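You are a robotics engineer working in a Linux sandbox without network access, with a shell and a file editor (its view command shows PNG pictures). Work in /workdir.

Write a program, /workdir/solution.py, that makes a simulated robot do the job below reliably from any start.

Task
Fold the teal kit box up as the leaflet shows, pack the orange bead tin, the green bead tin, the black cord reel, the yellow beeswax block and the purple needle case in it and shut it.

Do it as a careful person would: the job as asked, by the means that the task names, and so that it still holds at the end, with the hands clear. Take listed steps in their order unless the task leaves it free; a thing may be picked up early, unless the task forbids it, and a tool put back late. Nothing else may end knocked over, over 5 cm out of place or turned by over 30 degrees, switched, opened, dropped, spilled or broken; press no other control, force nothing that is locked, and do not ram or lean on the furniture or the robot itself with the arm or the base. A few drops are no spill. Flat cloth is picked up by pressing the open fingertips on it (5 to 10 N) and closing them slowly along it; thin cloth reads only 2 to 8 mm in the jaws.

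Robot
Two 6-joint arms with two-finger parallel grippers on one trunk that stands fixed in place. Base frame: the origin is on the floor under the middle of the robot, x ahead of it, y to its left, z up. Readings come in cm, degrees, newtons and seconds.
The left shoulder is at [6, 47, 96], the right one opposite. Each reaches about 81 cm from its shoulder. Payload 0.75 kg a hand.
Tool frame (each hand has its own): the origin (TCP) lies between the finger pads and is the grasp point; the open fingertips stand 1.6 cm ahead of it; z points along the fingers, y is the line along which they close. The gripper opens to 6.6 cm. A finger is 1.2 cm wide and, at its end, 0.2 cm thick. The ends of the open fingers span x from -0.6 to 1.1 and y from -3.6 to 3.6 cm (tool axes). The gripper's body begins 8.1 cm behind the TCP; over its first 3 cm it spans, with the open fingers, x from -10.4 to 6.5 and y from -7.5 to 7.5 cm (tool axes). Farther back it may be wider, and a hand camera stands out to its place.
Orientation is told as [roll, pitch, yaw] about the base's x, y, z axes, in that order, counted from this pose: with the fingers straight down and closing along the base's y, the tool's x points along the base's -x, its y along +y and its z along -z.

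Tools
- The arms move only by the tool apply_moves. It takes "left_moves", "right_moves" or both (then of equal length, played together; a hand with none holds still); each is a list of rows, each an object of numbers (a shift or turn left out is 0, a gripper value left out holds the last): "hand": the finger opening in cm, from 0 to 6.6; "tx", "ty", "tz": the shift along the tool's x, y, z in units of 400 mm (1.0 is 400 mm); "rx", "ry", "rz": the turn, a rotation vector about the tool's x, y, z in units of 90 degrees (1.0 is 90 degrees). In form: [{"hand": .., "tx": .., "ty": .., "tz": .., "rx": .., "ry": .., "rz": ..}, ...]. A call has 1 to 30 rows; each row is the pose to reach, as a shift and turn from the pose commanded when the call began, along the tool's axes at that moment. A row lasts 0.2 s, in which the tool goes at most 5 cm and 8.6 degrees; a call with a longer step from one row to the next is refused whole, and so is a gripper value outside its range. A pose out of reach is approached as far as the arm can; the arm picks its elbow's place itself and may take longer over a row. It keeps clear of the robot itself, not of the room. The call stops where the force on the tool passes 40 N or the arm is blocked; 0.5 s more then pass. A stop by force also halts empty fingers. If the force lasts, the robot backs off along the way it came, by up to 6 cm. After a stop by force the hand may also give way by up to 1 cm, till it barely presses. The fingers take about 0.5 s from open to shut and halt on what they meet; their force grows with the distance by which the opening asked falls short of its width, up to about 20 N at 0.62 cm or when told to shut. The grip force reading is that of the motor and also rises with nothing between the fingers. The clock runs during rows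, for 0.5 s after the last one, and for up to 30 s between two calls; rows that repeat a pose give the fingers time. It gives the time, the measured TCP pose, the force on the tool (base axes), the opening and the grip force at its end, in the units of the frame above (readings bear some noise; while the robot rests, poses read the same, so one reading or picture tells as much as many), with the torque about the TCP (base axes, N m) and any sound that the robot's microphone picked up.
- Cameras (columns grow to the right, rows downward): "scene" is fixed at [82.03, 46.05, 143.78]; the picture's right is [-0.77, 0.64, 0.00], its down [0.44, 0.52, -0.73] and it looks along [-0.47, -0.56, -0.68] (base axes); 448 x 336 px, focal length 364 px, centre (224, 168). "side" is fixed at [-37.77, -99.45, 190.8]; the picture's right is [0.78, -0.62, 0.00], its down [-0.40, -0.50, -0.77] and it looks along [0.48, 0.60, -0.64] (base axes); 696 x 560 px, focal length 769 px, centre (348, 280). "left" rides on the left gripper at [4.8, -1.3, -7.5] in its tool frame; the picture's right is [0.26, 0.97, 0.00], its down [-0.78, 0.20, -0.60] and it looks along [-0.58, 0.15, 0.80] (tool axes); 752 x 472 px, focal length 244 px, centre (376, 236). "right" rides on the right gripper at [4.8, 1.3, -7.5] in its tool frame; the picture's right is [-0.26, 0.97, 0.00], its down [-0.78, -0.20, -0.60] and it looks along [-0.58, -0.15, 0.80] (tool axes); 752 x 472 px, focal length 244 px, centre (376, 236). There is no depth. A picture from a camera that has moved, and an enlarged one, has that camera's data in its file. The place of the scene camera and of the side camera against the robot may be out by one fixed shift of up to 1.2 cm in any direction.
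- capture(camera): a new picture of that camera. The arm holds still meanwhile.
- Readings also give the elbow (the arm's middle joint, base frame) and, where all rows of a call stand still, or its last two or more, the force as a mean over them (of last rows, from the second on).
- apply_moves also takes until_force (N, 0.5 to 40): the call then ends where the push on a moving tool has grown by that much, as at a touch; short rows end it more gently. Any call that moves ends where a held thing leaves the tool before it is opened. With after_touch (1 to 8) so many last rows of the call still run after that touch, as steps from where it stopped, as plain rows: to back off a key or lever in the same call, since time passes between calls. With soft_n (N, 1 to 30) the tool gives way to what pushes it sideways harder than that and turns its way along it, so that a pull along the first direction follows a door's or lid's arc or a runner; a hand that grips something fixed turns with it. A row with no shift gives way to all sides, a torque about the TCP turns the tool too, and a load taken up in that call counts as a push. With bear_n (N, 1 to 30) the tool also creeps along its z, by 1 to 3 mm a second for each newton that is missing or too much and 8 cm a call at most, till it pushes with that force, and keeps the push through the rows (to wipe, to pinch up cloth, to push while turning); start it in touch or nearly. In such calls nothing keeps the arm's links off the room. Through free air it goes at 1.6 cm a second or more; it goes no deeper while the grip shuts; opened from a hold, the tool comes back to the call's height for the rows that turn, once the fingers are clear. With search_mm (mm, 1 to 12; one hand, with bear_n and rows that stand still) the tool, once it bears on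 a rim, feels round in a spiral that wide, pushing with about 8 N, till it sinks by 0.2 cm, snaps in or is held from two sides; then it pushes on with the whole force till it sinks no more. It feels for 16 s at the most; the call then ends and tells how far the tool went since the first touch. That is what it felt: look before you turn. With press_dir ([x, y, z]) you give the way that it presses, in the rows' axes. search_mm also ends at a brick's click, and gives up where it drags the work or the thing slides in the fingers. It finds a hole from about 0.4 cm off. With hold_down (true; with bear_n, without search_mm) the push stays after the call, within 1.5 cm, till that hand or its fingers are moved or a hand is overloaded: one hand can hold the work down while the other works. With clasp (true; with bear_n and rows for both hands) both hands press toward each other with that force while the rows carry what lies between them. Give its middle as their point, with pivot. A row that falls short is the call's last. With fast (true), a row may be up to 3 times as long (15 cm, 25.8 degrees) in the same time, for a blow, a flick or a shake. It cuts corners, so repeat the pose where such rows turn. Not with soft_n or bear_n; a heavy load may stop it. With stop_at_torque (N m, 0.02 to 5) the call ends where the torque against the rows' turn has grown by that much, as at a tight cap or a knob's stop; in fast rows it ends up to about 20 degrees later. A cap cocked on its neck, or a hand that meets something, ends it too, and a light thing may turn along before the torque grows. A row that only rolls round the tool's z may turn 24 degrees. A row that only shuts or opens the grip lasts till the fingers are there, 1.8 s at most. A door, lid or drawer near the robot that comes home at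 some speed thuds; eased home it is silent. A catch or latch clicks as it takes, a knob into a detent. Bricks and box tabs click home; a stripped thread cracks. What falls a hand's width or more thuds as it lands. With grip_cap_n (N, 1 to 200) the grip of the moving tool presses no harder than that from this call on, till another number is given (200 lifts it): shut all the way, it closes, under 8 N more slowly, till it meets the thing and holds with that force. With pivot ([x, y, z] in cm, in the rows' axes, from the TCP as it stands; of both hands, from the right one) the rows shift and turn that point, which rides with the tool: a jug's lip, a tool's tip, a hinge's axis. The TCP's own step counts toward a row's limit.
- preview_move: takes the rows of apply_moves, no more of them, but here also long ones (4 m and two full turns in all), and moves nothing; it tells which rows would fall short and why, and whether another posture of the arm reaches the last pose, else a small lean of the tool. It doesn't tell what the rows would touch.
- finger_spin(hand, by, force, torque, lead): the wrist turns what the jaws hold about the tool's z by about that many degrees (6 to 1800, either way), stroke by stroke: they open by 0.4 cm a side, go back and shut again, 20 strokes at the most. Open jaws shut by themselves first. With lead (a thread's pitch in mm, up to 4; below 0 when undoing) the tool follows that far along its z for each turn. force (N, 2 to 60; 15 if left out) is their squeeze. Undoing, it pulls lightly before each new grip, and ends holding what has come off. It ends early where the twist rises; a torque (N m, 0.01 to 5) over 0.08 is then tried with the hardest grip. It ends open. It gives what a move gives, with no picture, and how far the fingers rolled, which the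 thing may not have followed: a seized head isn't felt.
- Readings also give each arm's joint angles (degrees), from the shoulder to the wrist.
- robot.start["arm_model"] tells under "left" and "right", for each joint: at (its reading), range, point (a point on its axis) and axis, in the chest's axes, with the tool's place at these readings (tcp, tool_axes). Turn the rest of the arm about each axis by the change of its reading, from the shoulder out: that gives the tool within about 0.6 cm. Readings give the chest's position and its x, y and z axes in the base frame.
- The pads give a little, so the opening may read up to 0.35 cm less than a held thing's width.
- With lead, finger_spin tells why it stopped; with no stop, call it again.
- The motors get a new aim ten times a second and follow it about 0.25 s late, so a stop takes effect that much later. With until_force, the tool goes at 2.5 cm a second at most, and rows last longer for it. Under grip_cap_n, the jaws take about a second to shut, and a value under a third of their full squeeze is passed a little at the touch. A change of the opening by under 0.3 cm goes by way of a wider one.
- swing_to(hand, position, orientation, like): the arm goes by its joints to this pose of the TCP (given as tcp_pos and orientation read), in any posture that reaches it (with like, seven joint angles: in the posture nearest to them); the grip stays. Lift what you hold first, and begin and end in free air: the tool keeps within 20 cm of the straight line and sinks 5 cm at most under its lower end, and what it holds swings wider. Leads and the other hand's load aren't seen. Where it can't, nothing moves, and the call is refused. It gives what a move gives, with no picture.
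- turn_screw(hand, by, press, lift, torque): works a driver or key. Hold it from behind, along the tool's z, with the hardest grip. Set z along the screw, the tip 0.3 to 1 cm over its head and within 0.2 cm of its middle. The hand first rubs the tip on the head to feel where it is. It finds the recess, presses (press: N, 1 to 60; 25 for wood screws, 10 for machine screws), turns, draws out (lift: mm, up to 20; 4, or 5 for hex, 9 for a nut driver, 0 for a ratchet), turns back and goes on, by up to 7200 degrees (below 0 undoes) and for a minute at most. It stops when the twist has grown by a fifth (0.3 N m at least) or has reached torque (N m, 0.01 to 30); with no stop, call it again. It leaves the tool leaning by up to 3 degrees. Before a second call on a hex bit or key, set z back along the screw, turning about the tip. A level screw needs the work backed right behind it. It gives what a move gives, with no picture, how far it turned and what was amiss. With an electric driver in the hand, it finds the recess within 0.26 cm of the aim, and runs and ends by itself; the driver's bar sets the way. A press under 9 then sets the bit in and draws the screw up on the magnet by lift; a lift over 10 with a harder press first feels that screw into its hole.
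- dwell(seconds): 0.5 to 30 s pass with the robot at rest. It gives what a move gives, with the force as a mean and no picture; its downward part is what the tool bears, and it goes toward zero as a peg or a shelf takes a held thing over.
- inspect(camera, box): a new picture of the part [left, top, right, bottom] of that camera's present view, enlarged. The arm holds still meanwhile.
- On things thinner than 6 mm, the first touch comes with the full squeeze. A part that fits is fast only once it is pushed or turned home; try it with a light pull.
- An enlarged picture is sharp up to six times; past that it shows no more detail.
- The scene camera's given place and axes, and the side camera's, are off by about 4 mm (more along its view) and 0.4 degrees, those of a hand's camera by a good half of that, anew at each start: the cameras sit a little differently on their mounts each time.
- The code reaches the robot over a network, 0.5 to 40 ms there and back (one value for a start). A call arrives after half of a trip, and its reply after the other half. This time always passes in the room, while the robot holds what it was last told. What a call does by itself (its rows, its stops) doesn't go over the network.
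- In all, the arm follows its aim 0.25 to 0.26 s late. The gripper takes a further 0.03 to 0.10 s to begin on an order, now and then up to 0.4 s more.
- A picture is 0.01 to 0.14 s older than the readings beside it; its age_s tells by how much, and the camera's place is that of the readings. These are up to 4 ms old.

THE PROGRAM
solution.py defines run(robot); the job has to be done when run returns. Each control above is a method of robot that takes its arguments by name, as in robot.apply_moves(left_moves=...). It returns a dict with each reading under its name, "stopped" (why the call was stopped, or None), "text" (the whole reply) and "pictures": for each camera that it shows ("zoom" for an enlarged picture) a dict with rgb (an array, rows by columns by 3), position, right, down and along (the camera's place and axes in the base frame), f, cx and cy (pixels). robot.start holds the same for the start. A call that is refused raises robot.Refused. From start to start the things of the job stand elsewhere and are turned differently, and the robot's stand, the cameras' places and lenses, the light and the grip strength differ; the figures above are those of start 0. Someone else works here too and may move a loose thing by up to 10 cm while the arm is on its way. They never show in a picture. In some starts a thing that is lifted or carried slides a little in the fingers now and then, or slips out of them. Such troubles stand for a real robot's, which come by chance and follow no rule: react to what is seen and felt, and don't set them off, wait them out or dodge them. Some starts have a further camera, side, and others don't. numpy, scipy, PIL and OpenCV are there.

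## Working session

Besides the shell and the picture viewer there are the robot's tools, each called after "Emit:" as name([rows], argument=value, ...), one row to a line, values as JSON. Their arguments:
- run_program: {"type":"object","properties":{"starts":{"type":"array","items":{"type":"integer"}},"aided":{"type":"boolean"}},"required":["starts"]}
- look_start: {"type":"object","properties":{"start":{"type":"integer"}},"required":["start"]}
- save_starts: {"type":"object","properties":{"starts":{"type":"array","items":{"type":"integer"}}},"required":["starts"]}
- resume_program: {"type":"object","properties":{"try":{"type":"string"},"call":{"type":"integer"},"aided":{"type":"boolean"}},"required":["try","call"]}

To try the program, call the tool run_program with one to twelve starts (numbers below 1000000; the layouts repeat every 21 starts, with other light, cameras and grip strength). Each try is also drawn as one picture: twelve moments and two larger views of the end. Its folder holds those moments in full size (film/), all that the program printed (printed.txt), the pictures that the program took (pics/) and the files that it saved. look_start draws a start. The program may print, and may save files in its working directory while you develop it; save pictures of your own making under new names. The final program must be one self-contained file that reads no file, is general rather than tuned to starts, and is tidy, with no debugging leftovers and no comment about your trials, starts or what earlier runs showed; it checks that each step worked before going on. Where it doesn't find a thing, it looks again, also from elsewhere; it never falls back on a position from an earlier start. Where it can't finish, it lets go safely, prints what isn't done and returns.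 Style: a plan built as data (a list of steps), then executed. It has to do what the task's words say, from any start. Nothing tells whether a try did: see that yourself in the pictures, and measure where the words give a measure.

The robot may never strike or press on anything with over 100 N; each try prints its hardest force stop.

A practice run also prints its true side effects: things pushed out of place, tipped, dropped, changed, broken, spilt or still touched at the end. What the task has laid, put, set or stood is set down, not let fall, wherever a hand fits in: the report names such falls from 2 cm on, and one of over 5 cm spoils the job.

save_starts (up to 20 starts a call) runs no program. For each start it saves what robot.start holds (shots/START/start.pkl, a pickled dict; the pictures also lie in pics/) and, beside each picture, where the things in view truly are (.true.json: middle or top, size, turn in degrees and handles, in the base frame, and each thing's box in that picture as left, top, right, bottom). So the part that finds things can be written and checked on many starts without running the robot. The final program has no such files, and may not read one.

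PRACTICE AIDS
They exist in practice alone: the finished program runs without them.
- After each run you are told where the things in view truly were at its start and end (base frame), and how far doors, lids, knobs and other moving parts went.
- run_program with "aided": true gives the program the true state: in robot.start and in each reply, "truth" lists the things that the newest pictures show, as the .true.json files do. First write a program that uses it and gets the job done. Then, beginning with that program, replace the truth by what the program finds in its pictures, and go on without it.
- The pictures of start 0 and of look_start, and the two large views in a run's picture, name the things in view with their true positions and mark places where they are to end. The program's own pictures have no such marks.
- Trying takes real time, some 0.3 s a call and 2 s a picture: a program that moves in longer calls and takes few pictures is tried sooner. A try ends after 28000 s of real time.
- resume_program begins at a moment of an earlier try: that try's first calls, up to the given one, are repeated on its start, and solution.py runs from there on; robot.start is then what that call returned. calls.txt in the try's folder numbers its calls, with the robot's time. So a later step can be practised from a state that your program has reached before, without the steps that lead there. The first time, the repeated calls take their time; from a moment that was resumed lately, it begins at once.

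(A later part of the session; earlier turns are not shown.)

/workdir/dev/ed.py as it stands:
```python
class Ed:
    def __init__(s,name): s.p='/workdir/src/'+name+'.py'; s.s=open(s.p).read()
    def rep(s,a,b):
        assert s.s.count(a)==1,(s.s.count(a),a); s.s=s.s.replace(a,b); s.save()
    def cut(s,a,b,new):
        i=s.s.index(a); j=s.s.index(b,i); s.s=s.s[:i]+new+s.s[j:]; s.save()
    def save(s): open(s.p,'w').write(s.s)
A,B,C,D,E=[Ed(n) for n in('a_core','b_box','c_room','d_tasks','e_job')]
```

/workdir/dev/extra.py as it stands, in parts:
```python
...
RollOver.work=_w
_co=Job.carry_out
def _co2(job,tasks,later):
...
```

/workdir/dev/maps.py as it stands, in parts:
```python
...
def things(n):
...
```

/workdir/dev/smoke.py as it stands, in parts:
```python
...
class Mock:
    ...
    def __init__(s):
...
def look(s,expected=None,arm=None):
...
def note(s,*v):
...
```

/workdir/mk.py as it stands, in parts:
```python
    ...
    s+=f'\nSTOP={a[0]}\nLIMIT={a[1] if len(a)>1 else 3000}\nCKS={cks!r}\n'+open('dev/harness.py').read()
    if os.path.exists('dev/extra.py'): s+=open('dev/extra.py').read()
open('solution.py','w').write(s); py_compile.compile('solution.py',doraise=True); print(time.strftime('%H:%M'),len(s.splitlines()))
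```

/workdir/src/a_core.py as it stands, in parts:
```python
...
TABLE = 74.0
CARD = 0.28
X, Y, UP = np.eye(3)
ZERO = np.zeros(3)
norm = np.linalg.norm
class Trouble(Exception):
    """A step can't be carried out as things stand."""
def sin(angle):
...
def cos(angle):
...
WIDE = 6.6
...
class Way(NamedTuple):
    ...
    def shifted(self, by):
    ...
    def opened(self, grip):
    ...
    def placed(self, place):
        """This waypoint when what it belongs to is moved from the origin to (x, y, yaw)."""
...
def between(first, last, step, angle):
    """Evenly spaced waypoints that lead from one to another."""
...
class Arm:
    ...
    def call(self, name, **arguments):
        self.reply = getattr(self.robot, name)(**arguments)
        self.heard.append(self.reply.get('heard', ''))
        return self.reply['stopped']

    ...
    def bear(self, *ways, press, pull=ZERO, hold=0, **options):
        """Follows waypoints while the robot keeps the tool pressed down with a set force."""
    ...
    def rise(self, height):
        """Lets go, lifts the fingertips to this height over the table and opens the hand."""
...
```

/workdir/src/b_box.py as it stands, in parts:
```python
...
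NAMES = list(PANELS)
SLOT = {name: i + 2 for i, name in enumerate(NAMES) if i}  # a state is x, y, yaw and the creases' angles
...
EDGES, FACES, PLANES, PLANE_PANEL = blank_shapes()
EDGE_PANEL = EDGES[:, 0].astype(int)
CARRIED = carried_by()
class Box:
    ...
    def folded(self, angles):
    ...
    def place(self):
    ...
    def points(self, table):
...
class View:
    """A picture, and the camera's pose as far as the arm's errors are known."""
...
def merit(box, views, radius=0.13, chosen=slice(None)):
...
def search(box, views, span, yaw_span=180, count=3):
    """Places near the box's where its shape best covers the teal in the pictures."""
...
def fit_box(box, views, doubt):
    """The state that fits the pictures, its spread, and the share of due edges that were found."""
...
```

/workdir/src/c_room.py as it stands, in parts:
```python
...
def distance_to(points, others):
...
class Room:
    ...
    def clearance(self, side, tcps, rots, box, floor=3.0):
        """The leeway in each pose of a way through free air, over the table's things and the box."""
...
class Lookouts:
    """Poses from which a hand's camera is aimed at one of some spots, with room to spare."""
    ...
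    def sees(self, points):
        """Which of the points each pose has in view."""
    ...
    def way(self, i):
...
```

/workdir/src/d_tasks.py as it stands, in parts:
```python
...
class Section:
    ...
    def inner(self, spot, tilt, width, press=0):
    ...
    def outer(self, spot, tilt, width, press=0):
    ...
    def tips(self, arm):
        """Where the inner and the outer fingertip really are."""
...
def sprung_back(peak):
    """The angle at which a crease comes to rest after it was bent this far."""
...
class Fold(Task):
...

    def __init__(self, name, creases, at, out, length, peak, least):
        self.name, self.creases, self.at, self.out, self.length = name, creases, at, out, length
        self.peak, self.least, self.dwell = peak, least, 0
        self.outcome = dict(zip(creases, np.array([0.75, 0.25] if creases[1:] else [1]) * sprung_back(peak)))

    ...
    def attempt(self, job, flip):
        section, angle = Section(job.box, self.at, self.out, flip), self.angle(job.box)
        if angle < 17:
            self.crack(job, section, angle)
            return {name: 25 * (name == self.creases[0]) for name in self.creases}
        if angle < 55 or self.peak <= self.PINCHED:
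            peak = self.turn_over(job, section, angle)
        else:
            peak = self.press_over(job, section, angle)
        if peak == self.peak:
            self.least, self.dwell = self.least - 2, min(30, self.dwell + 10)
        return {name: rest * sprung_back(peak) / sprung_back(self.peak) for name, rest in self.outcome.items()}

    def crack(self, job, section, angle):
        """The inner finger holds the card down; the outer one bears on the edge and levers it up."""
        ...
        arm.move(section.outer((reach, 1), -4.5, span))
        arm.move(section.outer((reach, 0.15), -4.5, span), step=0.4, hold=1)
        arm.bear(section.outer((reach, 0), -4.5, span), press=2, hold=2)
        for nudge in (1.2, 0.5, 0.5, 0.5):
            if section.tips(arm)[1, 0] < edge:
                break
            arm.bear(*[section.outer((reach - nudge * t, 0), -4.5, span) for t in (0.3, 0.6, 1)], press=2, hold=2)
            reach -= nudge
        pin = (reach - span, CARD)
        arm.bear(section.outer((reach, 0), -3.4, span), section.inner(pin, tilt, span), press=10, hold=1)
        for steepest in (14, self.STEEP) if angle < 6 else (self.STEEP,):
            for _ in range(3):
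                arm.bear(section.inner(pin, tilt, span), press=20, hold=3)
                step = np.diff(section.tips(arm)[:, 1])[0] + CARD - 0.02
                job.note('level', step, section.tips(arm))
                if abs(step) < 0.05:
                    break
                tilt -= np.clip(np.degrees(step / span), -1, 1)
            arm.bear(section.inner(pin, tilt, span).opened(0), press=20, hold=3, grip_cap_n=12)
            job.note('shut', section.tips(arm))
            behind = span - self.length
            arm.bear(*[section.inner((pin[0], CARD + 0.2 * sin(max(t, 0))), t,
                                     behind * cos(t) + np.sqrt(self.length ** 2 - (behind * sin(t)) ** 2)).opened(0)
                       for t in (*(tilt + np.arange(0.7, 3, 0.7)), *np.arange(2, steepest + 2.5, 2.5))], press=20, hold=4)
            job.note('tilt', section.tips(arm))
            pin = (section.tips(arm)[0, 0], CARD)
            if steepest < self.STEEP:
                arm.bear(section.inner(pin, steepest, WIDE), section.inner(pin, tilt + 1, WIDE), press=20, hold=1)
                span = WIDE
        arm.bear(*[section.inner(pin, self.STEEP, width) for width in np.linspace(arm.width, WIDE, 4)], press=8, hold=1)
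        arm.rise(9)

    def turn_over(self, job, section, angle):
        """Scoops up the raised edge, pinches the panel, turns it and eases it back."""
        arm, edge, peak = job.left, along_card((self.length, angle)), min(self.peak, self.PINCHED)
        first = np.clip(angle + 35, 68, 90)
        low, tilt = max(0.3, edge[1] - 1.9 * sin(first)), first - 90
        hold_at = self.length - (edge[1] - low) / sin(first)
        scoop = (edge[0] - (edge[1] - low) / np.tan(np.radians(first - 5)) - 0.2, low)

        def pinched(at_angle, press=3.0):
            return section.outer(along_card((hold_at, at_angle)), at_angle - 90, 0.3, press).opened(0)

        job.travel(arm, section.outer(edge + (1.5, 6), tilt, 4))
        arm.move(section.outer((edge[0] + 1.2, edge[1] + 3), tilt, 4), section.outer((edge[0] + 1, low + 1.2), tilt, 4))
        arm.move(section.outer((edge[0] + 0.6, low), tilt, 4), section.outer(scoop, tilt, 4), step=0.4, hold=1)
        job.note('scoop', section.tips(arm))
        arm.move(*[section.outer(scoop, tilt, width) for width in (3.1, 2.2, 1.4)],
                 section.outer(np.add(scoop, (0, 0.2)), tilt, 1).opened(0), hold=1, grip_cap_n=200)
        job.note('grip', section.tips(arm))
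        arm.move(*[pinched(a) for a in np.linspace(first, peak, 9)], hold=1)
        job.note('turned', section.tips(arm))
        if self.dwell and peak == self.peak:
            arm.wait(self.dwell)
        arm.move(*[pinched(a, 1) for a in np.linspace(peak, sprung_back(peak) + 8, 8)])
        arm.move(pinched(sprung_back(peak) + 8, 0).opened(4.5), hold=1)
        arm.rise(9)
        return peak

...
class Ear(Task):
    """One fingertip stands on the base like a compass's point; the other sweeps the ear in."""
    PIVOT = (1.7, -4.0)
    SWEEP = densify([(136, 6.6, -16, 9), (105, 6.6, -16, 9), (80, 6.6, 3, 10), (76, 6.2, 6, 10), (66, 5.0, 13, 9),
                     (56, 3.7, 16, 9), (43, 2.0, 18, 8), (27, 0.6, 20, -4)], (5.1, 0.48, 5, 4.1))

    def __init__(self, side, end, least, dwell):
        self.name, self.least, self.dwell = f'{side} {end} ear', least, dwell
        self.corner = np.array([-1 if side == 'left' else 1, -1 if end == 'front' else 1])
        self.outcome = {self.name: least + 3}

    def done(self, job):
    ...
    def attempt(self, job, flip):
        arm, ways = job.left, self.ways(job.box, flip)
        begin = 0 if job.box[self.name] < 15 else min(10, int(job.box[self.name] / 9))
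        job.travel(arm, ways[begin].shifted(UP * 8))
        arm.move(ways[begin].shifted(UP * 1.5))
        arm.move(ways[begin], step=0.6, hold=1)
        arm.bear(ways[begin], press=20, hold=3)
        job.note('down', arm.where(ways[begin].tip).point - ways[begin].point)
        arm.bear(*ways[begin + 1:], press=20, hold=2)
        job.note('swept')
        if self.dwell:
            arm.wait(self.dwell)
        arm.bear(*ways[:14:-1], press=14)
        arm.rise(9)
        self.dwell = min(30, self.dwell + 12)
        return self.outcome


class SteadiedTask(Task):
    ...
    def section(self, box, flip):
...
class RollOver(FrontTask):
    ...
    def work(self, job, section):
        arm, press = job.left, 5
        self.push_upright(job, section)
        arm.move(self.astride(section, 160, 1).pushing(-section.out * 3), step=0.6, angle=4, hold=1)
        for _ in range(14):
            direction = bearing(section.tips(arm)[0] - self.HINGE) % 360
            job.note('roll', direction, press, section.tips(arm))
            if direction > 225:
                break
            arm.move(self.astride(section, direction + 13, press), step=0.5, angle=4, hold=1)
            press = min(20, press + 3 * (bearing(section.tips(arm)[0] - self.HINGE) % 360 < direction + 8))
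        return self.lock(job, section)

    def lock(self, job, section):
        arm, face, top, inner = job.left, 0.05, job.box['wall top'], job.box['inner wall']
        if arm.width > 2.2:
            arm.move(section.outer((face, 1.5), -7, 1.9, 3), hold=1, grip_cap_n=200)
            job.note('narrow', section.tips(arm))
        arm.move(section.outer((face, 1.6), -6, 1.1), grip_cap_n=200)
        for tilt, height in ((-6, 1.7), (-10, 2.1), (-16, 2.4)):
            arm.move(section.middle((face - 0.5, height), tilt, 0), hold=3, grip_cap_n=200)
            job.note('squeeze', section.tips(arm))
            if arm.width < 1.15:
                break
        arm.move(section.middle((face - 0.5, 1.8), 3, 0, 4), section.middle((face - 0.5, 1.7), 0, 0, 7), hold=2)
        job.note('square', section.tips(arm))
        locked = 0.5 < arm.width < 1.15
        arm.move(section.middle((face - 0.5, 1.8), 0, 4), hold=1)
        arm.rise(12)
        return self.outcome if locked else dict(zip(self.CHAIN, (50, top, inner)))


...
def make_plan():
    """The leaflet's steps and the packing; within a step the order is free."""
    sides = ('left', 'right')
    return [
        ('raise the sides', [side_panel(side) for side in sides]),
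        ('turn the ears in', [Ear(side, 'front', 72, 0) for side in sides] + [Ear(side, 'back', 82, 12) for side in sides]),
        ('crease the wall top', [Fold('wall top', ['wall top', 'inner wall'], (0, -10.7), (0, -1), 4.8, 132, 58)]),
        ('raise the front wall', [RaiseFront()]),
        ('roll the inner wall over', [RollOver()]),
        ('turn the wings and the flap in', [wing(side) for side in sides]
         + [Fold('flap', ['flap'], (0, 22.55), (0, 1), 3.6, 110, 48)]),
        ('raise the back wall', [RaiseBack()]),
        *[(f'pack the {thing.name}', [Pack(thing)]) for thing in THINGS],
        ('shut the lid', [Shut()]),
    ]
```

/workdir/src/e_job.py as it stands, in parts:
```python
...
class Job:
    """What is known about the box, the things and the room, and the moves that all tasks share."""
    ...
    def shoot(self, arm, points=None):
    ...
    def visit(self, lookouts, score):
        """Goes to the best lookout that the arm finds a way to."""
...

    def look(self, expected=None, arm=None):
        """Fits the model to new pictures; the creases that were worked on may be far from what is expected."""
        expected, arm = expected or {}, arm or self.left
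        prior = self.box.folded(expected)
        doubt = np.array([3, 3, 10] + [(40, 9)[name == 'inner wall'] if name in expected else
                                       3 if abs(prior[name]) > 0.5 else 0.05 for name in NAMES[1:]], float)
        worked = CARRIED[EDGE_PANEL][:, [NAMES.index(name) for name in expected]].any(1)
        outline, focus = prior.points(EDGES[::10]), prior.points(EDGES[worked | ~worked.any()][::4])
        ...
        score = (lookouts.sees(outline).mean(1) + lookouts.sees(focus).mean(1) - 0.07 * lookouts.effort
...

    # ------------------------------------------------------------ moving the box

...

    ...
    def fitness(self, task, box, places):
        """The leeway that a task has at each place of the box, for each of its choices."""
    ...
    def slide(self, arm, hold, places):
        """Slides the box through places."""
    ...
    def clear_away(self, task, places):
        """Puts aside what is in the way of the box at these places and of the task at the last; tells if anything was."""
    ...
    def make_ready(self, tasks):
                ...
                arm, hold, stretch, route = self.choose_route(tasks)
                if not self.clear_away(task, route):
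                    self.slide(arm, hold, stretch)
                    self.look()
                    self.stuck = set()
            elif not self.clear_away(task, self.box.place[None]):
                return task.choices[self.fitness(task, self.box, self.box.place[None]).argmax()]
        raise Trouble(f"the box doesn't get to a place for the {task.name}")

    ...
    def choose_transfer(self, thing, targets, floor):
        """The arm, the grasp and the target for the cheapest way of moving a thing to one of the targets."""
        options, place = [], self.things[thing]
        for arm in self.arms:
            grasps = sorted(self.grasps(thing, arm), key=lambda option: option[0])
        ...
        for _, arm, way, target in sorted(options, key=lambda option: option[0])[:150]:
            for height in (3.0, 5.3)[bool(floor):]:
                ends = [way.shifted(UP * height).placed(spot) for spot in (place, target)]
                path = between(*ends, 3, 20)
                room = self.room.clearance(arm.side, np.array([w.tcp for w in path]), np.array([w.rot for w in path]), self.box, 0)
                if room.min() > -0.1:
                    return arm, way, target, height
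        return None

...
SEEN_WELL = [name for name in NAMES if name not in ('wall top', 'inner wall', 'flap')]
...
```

```bash
cd /workdir && PYTHONPATH=dev python3 - <<'E'
from ed import *
D.rep("""    def __init__(self, name, creases, at, out, length, peak, least):
        self.name, self.creases, self.at, self.out, self.length = name, creases, at, out, length
        self.peak, self.least, self.dwell = peak, least, 0
""","""    def __init__(self, name, creases, at, out, length, peak, least, cracked=17):
        self.name, self.creases, self.at, self.out, self.length = name, creases, at, out, length
        self.peak, self.least, self.cracked, self.dwell = peak, least, cracked, 0
""")
D.rep("""        if angle < 17:
            self.crack(job, section, angle)
            return {name: 25 * (name == self.creases[0]) for name in self.creases}
""","""        if angle < self.cracked:
            peak = self.crack(job, section, angle)
            return {name: sprung_back(peak) * (name == self.creases[0]) for name in self.creases}
""")
D.cut("        pin = (reach - span, CARD)\n","    def turn_over",'''        pin = (reach - span, CARD)
        arm.bear(section.outer((reach, 0), -3.4, span), section.inner(pin, tilt, span), press=10, hold=1)

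        def slant(t):
            """The sine of the angle between the panel and the jaws' line at a tilt."""
            return np.minimum(1, (span - edge) * sin(t) / self.length + sin(angle))

        def levered(t):
            return section.inner((pin[0], CARD + 0.2 * sin(max(t, 0))), t,
                                 (span - edge) * cos(t) + self.length * np.sqrt(1 - slant(t) ** 2))

        for again in range(1 + (angle < 6)):
            if again:
                arm.bear(section.inner(pin, 14, WIDE), section.inner(pin, tilt + 1, WIDE), press=20, hold=1)
                span = WIDE
            for _ in range(3):
                arm.bear(section.inner(pin, tilt, span), press=20, hold=3)
                step = np.diff(section.tips(arm)[:, 1])[0] + CARD - 0.02
                if abs(step) < 0.05:
                    break
                tilt -= np.clip(np.degrees(step / span), -1, 1)
            arm.bear(section.inner(pin, tilt, span).opened(0), press=20, hold=3, grip_cap_n=12)
            job.note('shut', section.tips(arm))
            arm.bear(*[levered(t).opened(0) for t in (*(tilt + np.arange(0.7, 3, 0.7)), *np.arange(2, 15, 2.5))], press=20, hold=2)
            job.note('tilt', section.tips(arm))
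            pin = (section.tips(arm)[0, 0], CARD)
        if arm.squeeze < 4:
            arm.rise(9)
            return 13 + angle
        tilts = np.arange(14.5, self.STEEP + 1, 2.5)
        peaks = tilts + np.degrees(np.arcsin(slant(tilts)))
        ways, short = [levered(t) for t in tilts[peaks < 100]], levered(tilts[0]).grip - arm.width + 0.7
        arm.bear(*[way.opened(way.grip - short) for way in ways], press=20, hold=4)
        job.note('lever', section.tips(arm))
        pin = (section.tips(arm)[0, 0], CARD)
        arm.bear(*[section.inner(pin, tilts[len(ways) - 1], width) for width in np.linspace(arm.width, WIDE, 4)], press=8, hold=1)
        arm.rise(9)
        return peaks[len(ways) - 1]

''')
D.rep("(0, -10.7), (0, -1), 4.8, 132, 58)","(0, -10.7), (0, -1), 4.8, 132, 58, 37)")
D.rep("""        self.dwell = min(30, self.dwell + 12)
""","""        self.least, self.dwell = self.least - 1.5, min(30, self.dwell + 12)
""")
D.rep("""    PIVOT = (1.7, -4.0)
""","""    tries, PIVOT = 7, (1.7, -4.0)
""")
D.rep("Ear(side, 'front', 72, 0) for side in sides] + [Ear(side, 'back', 82, 12)","Ear(side, 'front', 73, 0) for side in sides] + [Ear(side, 'back', 84, 12)")
D.rep("        arm, press = job.left, 5\n","        arm, press = job.left, 3\n")
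D.rep("""        arm, face, top, inner = job.left, 0.05, job.box['wall top'], job.box['inner wall']
""","""        arm, face = job.left, 0.05
        arm.heard.clear()
""")
D.rep("""        locked = 0.5 < arm.width < 1.15
""","")
D.rep("return self.outcome if locked else dict(zip(self.CHAIN, (50, top, inner)))","return self.outcome if any('click' in sound for sound in arm.heard) else dict(zip(self.CHAIN, (50, 45, 60)))")
A.rep("self.heard.append(self.reply.get('heard', ''))","self.heard.append(str(self.reply.get('heard')))")

E.cut("    def look(self, expected=None, arm=None):","    # ------------------------------------------------------------ moving the box",'''    def look(self, expected=None):
        """Fits the model to new pictures; the creases that were worked on may be far from what is expected."""
        expected = expected or {}
        prior = self.box.folded(expected)
        for _ in range(3):
            if self.look_near(prior, list(expected)):
                return
            views = [self.views[-1], View(self.robot.capture(camera='scene')['pictures']['scene'])]
            guesses = [fine for guess in search(prior, views, 24, count=4) for fine in search(guess, views[:1], 4, 10, 1)]
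            fits = [fit_box(guess, views[:1], self.doubt(guess, list(expected)))[0] for guess in guesses]
            prior = prior.moved(max(fits, key=lambda fit: merit(fit, views[:1])).place)
        raise Trouble("the box can't be made out")

    @staticmethod
    def doubt(box, worked, bent=3):
        """How far each part of the state may be off."""
        return np.array([3, 3, 10] + [(40, 9)[name == 'inner wall'] if name in worked else bent if box[name] > 20 else
                                      3 if abs(box[name]) > 0.5 or bent > 3 else 0.05 for name in NAMES[1:]], float)

    def look_near(self, prior, worked):
        """Takes pictures of where the box should be until the model fits them; False if it never does."""
        moved = CARRIED[EDGE_PANEL][:, [NAMES.index(name) for name in worked]].any(1)
        outline, focus = prior.points(EDGES[::10]), prior.points(EDGES[moved | ~moved.any()][::4])
        lookouts = Lookouts(self.left, self.room, prior, [outline.mean(0), (outline.mean(0) + focus.mean(0)) / 2], (30, 37), (0, 17, 32))
        score = (lookouts.sees(outline).mean(1) + lookouts.sees(focus).mean(1) - 0.07 * lookouts.effort
                 - 0.006 * norm(lookouts.eyes - focus.mean(0), axis=1) - 0.5 * lookouts.sights[:, 2])
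        self.views = []
        for count in range(4):
            used = self.visit(lookouts, score)
            score -= 0.6 * (lookouts.sights @ lookouts.sights[used] > cos(26))
            self.views = self.views[-2:] + [self.shoot(self.left, outline if count < 2 else None)]
            fits = [fit_box(prior, self.views, self.doubt(prior, worked))]
            if fits[0][2] < 0.8:
                fits += [fit_box(guess, self.views, self.doubt(prior, worked, (3, 9)[count > 1]))
                         for start in [prior] + [self.box] * (count > 0) for guess in search(start, self.views, 12, 30, 1)]
            box, spread, share = max(fits, key=lambda fit: merit(fit[0], self.views))
            self.note('look', count, share, spread[[SLOT[name] for name in worked]])
            if share > 0.8 - 0.07 * count and all(spread[SLOT[name]] < 1.2 + 2 * count for name in worked if name in SEEN_WELL):
                self.box = box
                return True
        return False

''')
E.rep("""                if not self.clear_away(task, route):
                    self.slide(arm, hold, stretch)
                    self.look()
                    self.stuck = set()
            elif not self.clear_away(task, self.box.place[None]):
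                return task.choices[self.fitness(task, self.box, self.box.place[None]).argmax()]
""","""                if not self.clear_away(task, route):
                    self.slide(arm, hold, stretch)
                    self.stuck = set()
            elif not self.clear_away(task, self.box.place[None]):
                return task.choices[self.fitness(task, self.box, self.box.place[None]).argmax()]
            self.look()
""")
E.rep("""            for height in (3.0, 5.3)[bool(floor):]:
                ends = [way.shifted(UP * height).placed(spot) for spot in (place, target)]
                path = between(*ends, 3, 20)
                room = self.room.clearance(arm.side, np.array([w.tcp for w in path]), np.array([w.rot for w in path]), self.box, 0)
                if room.min() > -0.1:
                    return arm, way, target, height
""","""            for height in (3.0, 5.6)[bool(floor):]:
                ends = [way.shifted(UP * height).placed(spot) for spot in (place, target)]
                path = between(*ends, 1.5, 20)
                room = self.room.clearance(arm.side, np.array([w.tcp for w in path]), np.array([w.rot for w in path]), self.box, 0)
                high = np.vstack([card[card[:, 2] > TABLE + height - (0.7 if floor else 1.2)], ZERO])
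                if room.min() > -0.1 and distance_to(np.array([w.point for w in path]), high).min() > thing.radius + (0.3 if floor else 1.5):
                    return arm, way, target, height
""")
E.rep("        options, place = [], self.things[thing]\n        for arm in self.arms:","        options, place, card = [], self.things[thing], self.box.points(EDGES)\n        for arm in self.arms:")
E
grep -n -A4 "^def distance_to" src/*.py; grep -n "look(" src/*.py dev/smoke.py; sed -n 1,40p dev/smoke.py
```

```text
src/c_room.py:113:def distance_to(points, others):
src/c_room.py-114-    return KDTree(others[:, :2]).query(points[..., :2])[0]
src/c_room.py-115-
src/c_room.py-116-
src/c_room.py-117-class Room:
src/e_job.py:222:    def look(self, expected=None):
src/e_job.py:397:            self.look()
src/e_job.py:509:        self.look({name: expected.get(name, self.box[name]) for name in task.outcome})
dev/smoke.py:33:def look(s,expected=None,arm=None):
"""smoke.py ck.pkl... : kinematic mock, every task succeeds"""
import sys,glob,pickle,zlib,time,traceback
exec(''.join(open(f).read() for f in sorted(glob.glob('/workdir/src/*.py'))))
START=pickle.load(open('/workdir/shots/0/start.pkl','rb'))
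def _b(x,y,z): return np.mgrid[x[0]:x[1]:7j,y[0]:y[1]:11j,z[0]:z[1]:7j].reshape(3,-1).T
HP=np.concatenate([_b((-2.7,1.9),(-7.6,7.6),(-9.9,-7.1)),_b((1.9,6.6),(-3.3,3.3),(-10,-6.8)),_b((-11.9,-2.7),(-2.7,2.7),(-13.6,-9.2)),_b((-4.3,2.5),(-3.5,3.5),(-23,-9.9)),_b((-1,1),(-4,4),(-7,1.6))])
class Mock:
    class Refused(Exception): pass
    def __init__(s):
        s.start=START; s.rep={k:v for k,v in START.items() if k!='pictures'}; s.rep['stopped']=None; s.n=0; s.t=0; s.held=0.2
        s.pose={h:(np.array(START[h+'_tcp_pos']),Rotation.from_euler('xyz',START[h+'_orientation'],degrees=True).as_matrix()@FINGERS_DOWN) for h in SHOULDER}
    def out(s):
        s.n+=1
        for h,(p,R) in s.pose.items(): s.rep[h+'_tcp_pos']=p.tolist(); s.rep[h+'_orientation']=Rotation.from_matrix(R@FINGERS_DOWN).as_euler('xyz',degrees=True).tolist()
        return dict(s.rep)
    def swing_to(s,hand,position,orientation,like):
        s.pose[hand]=np.array(position),Rotation.from_euler('xyz',orientation,degrees=True).as_matrix()@FINGERS_DOWN; s.t+=2; return s.out()
    def dwell(s,seconds): s.t+=seconds; return s.out()
    def apply_moves(s,**k):
        for h in SHOULDER:
            rows=k.get(h+'_moves')
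            if rows:
                assert len(rows)<=30; p,R=s.pose[h]; s.t+=.5+.2*len(rows)
                for r in rows:
                    assert np.isfinite(list(r.values())).all()
                    s.pose[h]=p+R@[r['tx'],r['ty'],r['tz']]*40,R@turn(np.array([r['rx'],r['ry'],r['rz']])*90)
                    if 'hand' in r: s.rep[h+'_gripper_width']=r['hand'] or s.held
                    room=J.room.leeway(h,*s.pose[h])[0]
                    if isinstance(J.cur,SteadiedTask):
                        a,b=[p_+HP@R_.T for p_,R_ in s.pose.values()]; d=KDTree(a).query(b)[0].min(); GAP[J.cur.name]=round(min(GAP.get(J.cur.name,99),float(d)),1)
                    if room<WORST.get(J.cur.name,(9,))[0]: WORST[J.cur.name]=(round(float(room),1),h)
        return s.out()
def look(s,expected=None,arm=None):
    s.box=s.box.folded({**(expected or {})}); s.robot.t+=4
    lo=Lookouts(s.left,s.room,s.box,[s.box.origin],(30,37),(0,17,32)); s.visit(lo,-lo.effort-lo.sights[:,2]); s.left.move(s.left.way.opened(WIDE))
Job.look=look; Job.shoot=lambda s,a,p=None:None; Job.spot=lambda s,t,v:True
measure_thing=lambda thing,view,near,bare:(setattr(J.robot,'held',thing.width),J.things[thing].copy())[1]
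def note(s,*v):
    if v[0] in('route','aside'): OUT.append(' '.join(str(np.round(x,1)) if not isinstance(x,str) else x for x in v))
Job.note=note
```

```bash
cd /workdir && PYTHONPATH=dev python3 - <<'E'
from ed import *
E.rep("for height in (3.0, 5.6)[bool(floor):]:","for height, above, beside in [(5.4, 0.45, 0.3)] if floor else [(3.0, 1.2, 1.5), (6.2, 1.2, 1.5)]:")
E.rep("TABLE + height - (0.7 if floor else 1.2)]","TABLE + height - above]")
E.rep("thing.radius + (0.3 if floor else 1.5):","thing.radius + beside:")
s=open('dev/smoke.py').read()
s=s.replace("s.rep[h+'_gripper_width']=r['hand'] or s.held","s.rep[h+'_gripper_width']=r['hand'] or (6 if k.get('bear_n') else s.held); s.rep[h+'_gripper_force']=10; s.rep['heard']='click'")
open('dev/smoke.py','w').write(s)
s=open('dev/extra.py').read()
open('dev/extra.py','w').write(s[s.index('_co=Job.carry_out'):])
E
cat /tmp/ck.sh; time python3 dev/smoke.py $(bash /tmp/ck.sh) 2>&1 | cut -c1-400 | tail -30
```

```text
for s in 0 1 2 3 4 9; do ls runs/083_start$s/ck_*.pkl | sort -t_ -k3 -n | head -1; done
runs/083_start0/ck_42.pkl [39.  0. 15.] route [42. 14. 50.] 3.1 18.0 1|left side|left side|left side|left side|right side|right side|right side|right side|left front ear|right front ear|left back ear|right back ear|route [ 40.  12. 140.] 3.9 12.6 1|wall top|wall top|wall top|front wall|front wall|inner wall|route [52. 16. 80.] 3.4 10.2 1|left wing|left wing|left wing|left wing|right wing|right win

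runs/083_start1/ck_42.pkl [  31.   10. -103.] left side|left side|left side|left side|route [  40.   18. -120.] 3.6 13.8 1|right side|right side|right side|right side|left front ear|right front ear|left back ear|right back ear|route [ 40.  14. 140.] 3.2 21.6 1|aside orange bead tin 424|route [ 40.  12. 140.] 3.9 14.8 1|wall top|wall top|wall top|front wall|front wall|inner wall|route [50. 20. 90.]

runs/083_start2/ck_42.pkl [56. 19. -5.] route [  46.   24. -130.] 3.2 51.7 1|left side|left side|left side|left side|right side|right side|right side|right side|left front ear|right front ear|left back ear|right back ear|route [  50.   26. -150.] 2.5 3.5 1|wall top|wall top|wall top|route [ 40.  14. 140.] 1.9 73.5 1|aside orange bead tin 368|aside yellow beeswax block 192|aside black cord reel 264

runs/083_start3/ck_43.pkl [ 36.  11. -89.] left side|left side|left side|left side|route [  42.   18. -120.] 3.3 6.9 1|right side|right side|right side|right side|left front ear|right front ear|left back ear|right back ear|route [ 40.  14. 140.] 4.0 19.4 1|wall top|wall top|wall top|front wall|front wall|inner wall|route [50. 20. 90.] 3.4 8.9 1|left wing|left wing|left wing|left wing|right wing|ri

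runs/083_start4/ck_41.pkl [  39.   37. -134.] right side|right side|right side|right side|route [  42.   28. -120.] 3.3 5.3 1|left side|left side|left side|left side|left front ear|right front ear|left back ear|right back ear|route [ 46.  28. -40.] 3.7 11.4 1|wall top|wall top|wall top|route [ 40.  12. 140.] 2.5 86.6 1|aside green bead tin 200|aside orange bead tin 136|aside yellow beeswax block 3

runs/083_start9/ck_43.pkl [ 38.   7. -83.] route [  42.   16. -130.] 2.5 59.3 3|left side|left side|left side|left side|route [  40.   16. -120.] 3.0 5.1 1|right side|right side|right side|right side|left front ear|right front ear|left back ear|right back ear|route [ 38.  14. 140.] 2.5 17.1 1|wall top|wall top|wall top|front wall|front wall|inner wall|route [50. 18. 90.] 2.7 10.6 1|left wing|left 

real	1m11.109s
user	1m11.760s
sys	0m4.709s
```

```bash
cd /workdir && python3 dev/smoke.py $(bash /tmp/ck.sh) 2>&1 | grep -v '^$' | awk '{print substr($0,length($0)-330)}' | cut -c1-340; ./mk.py 13 3000
```

```text
ht wing|right wing|right wing|right wing|route [ 56.  22. 120.] 3.0 6.6 1|flap|flap|route [ 34.   8. -10.] 1.4 22.1 1|back wall|yellow beeswax block|purple needle case|orange bead tin|green bead tin|black cord reel|black cord reel|lid {} {'front wall': 4.6, 'inner wall': 3.4, 'back wall': 6.1, 'lid': 0.2} calls 605 t 1237 cpu 11 
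wing|right wing|right wing|right wing|route [ 36.   4. -30.] 2.3 19.8 1|flap|flap|aside orange bead tin 320|aside black cord reel 328|back wall|yellow beeswax block|purple needle case|orange bead tin|green bead tin|black cord reel|lid {} {'front wall': 4.6, 'inner wall': 3.4, 'back wall': 6.2, 'lid': 0.9} calls 632 t 1269 cpu 10 
ide yellow beeswax block 240|aside orange bead tin 288|aside black cord reel 288|route [ 36.  12. -10.] 2.7 20.7 1|back wall|yellow beeswax block|purple needle case|purple needle case|orange bead tin|green bead tin|black cord reel|lid {} {'front wall': 4.8, 'inner wall': 3.5, 'back wall': 6.3, 'lid': 1.2} calls 702 t 1385 cpu 14 
ht wing|route [ 56.  22. 120.] 3.0 5.1 1|flap|flap|route [ 36.   4. -30.] 1.4 69.4 3|route [ 36.   4. -30.] 1.4 3.7 1|back wall|yellow beeswax block|purple needle case|orange bead tin|green bead tin|black cord reel|black cord reel|lid {} {'front wall': 4.8, 'inner wall': 3.5, 'back wall': 6.2, 'lid': 0.9} calls 617 t 1251 cpu 11 
wing|flap|flap|route [ 36.  12. -10.] 2.7 20.2 1|aside orange bead tin 224|aside green bead tin 160|route [ 38.  12. -10.] 2.6 19.9 1|back wall|yellow beeswax block|purple needle case|orange bead tin|green bead tin|black cord reel|lid {} {'front wall': 4.4, 'inner wall': 2.8, 'back wall': 6.4, 'lid': 1.2} calls 665 t 1324 cpu 13 
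ht wing|route [ 56.  22. 120.] 3.0 5.4 1|flap|flap|route [ 34.   2. -30.] 0.9 72.6 3|route [ 34.   2. -30.] 0.9 8.4 1|back wall|yellow beeswax block|purple needle case|orange bead tin|green bead tin|black cord reel|black cord reel|lid {} {'front wall': 4.7, 'inner wall': 3.4, 'back wall': 6.1, 'lid': 0.5} calls 627 t 1271 cpu 13 
03:21 2061
```

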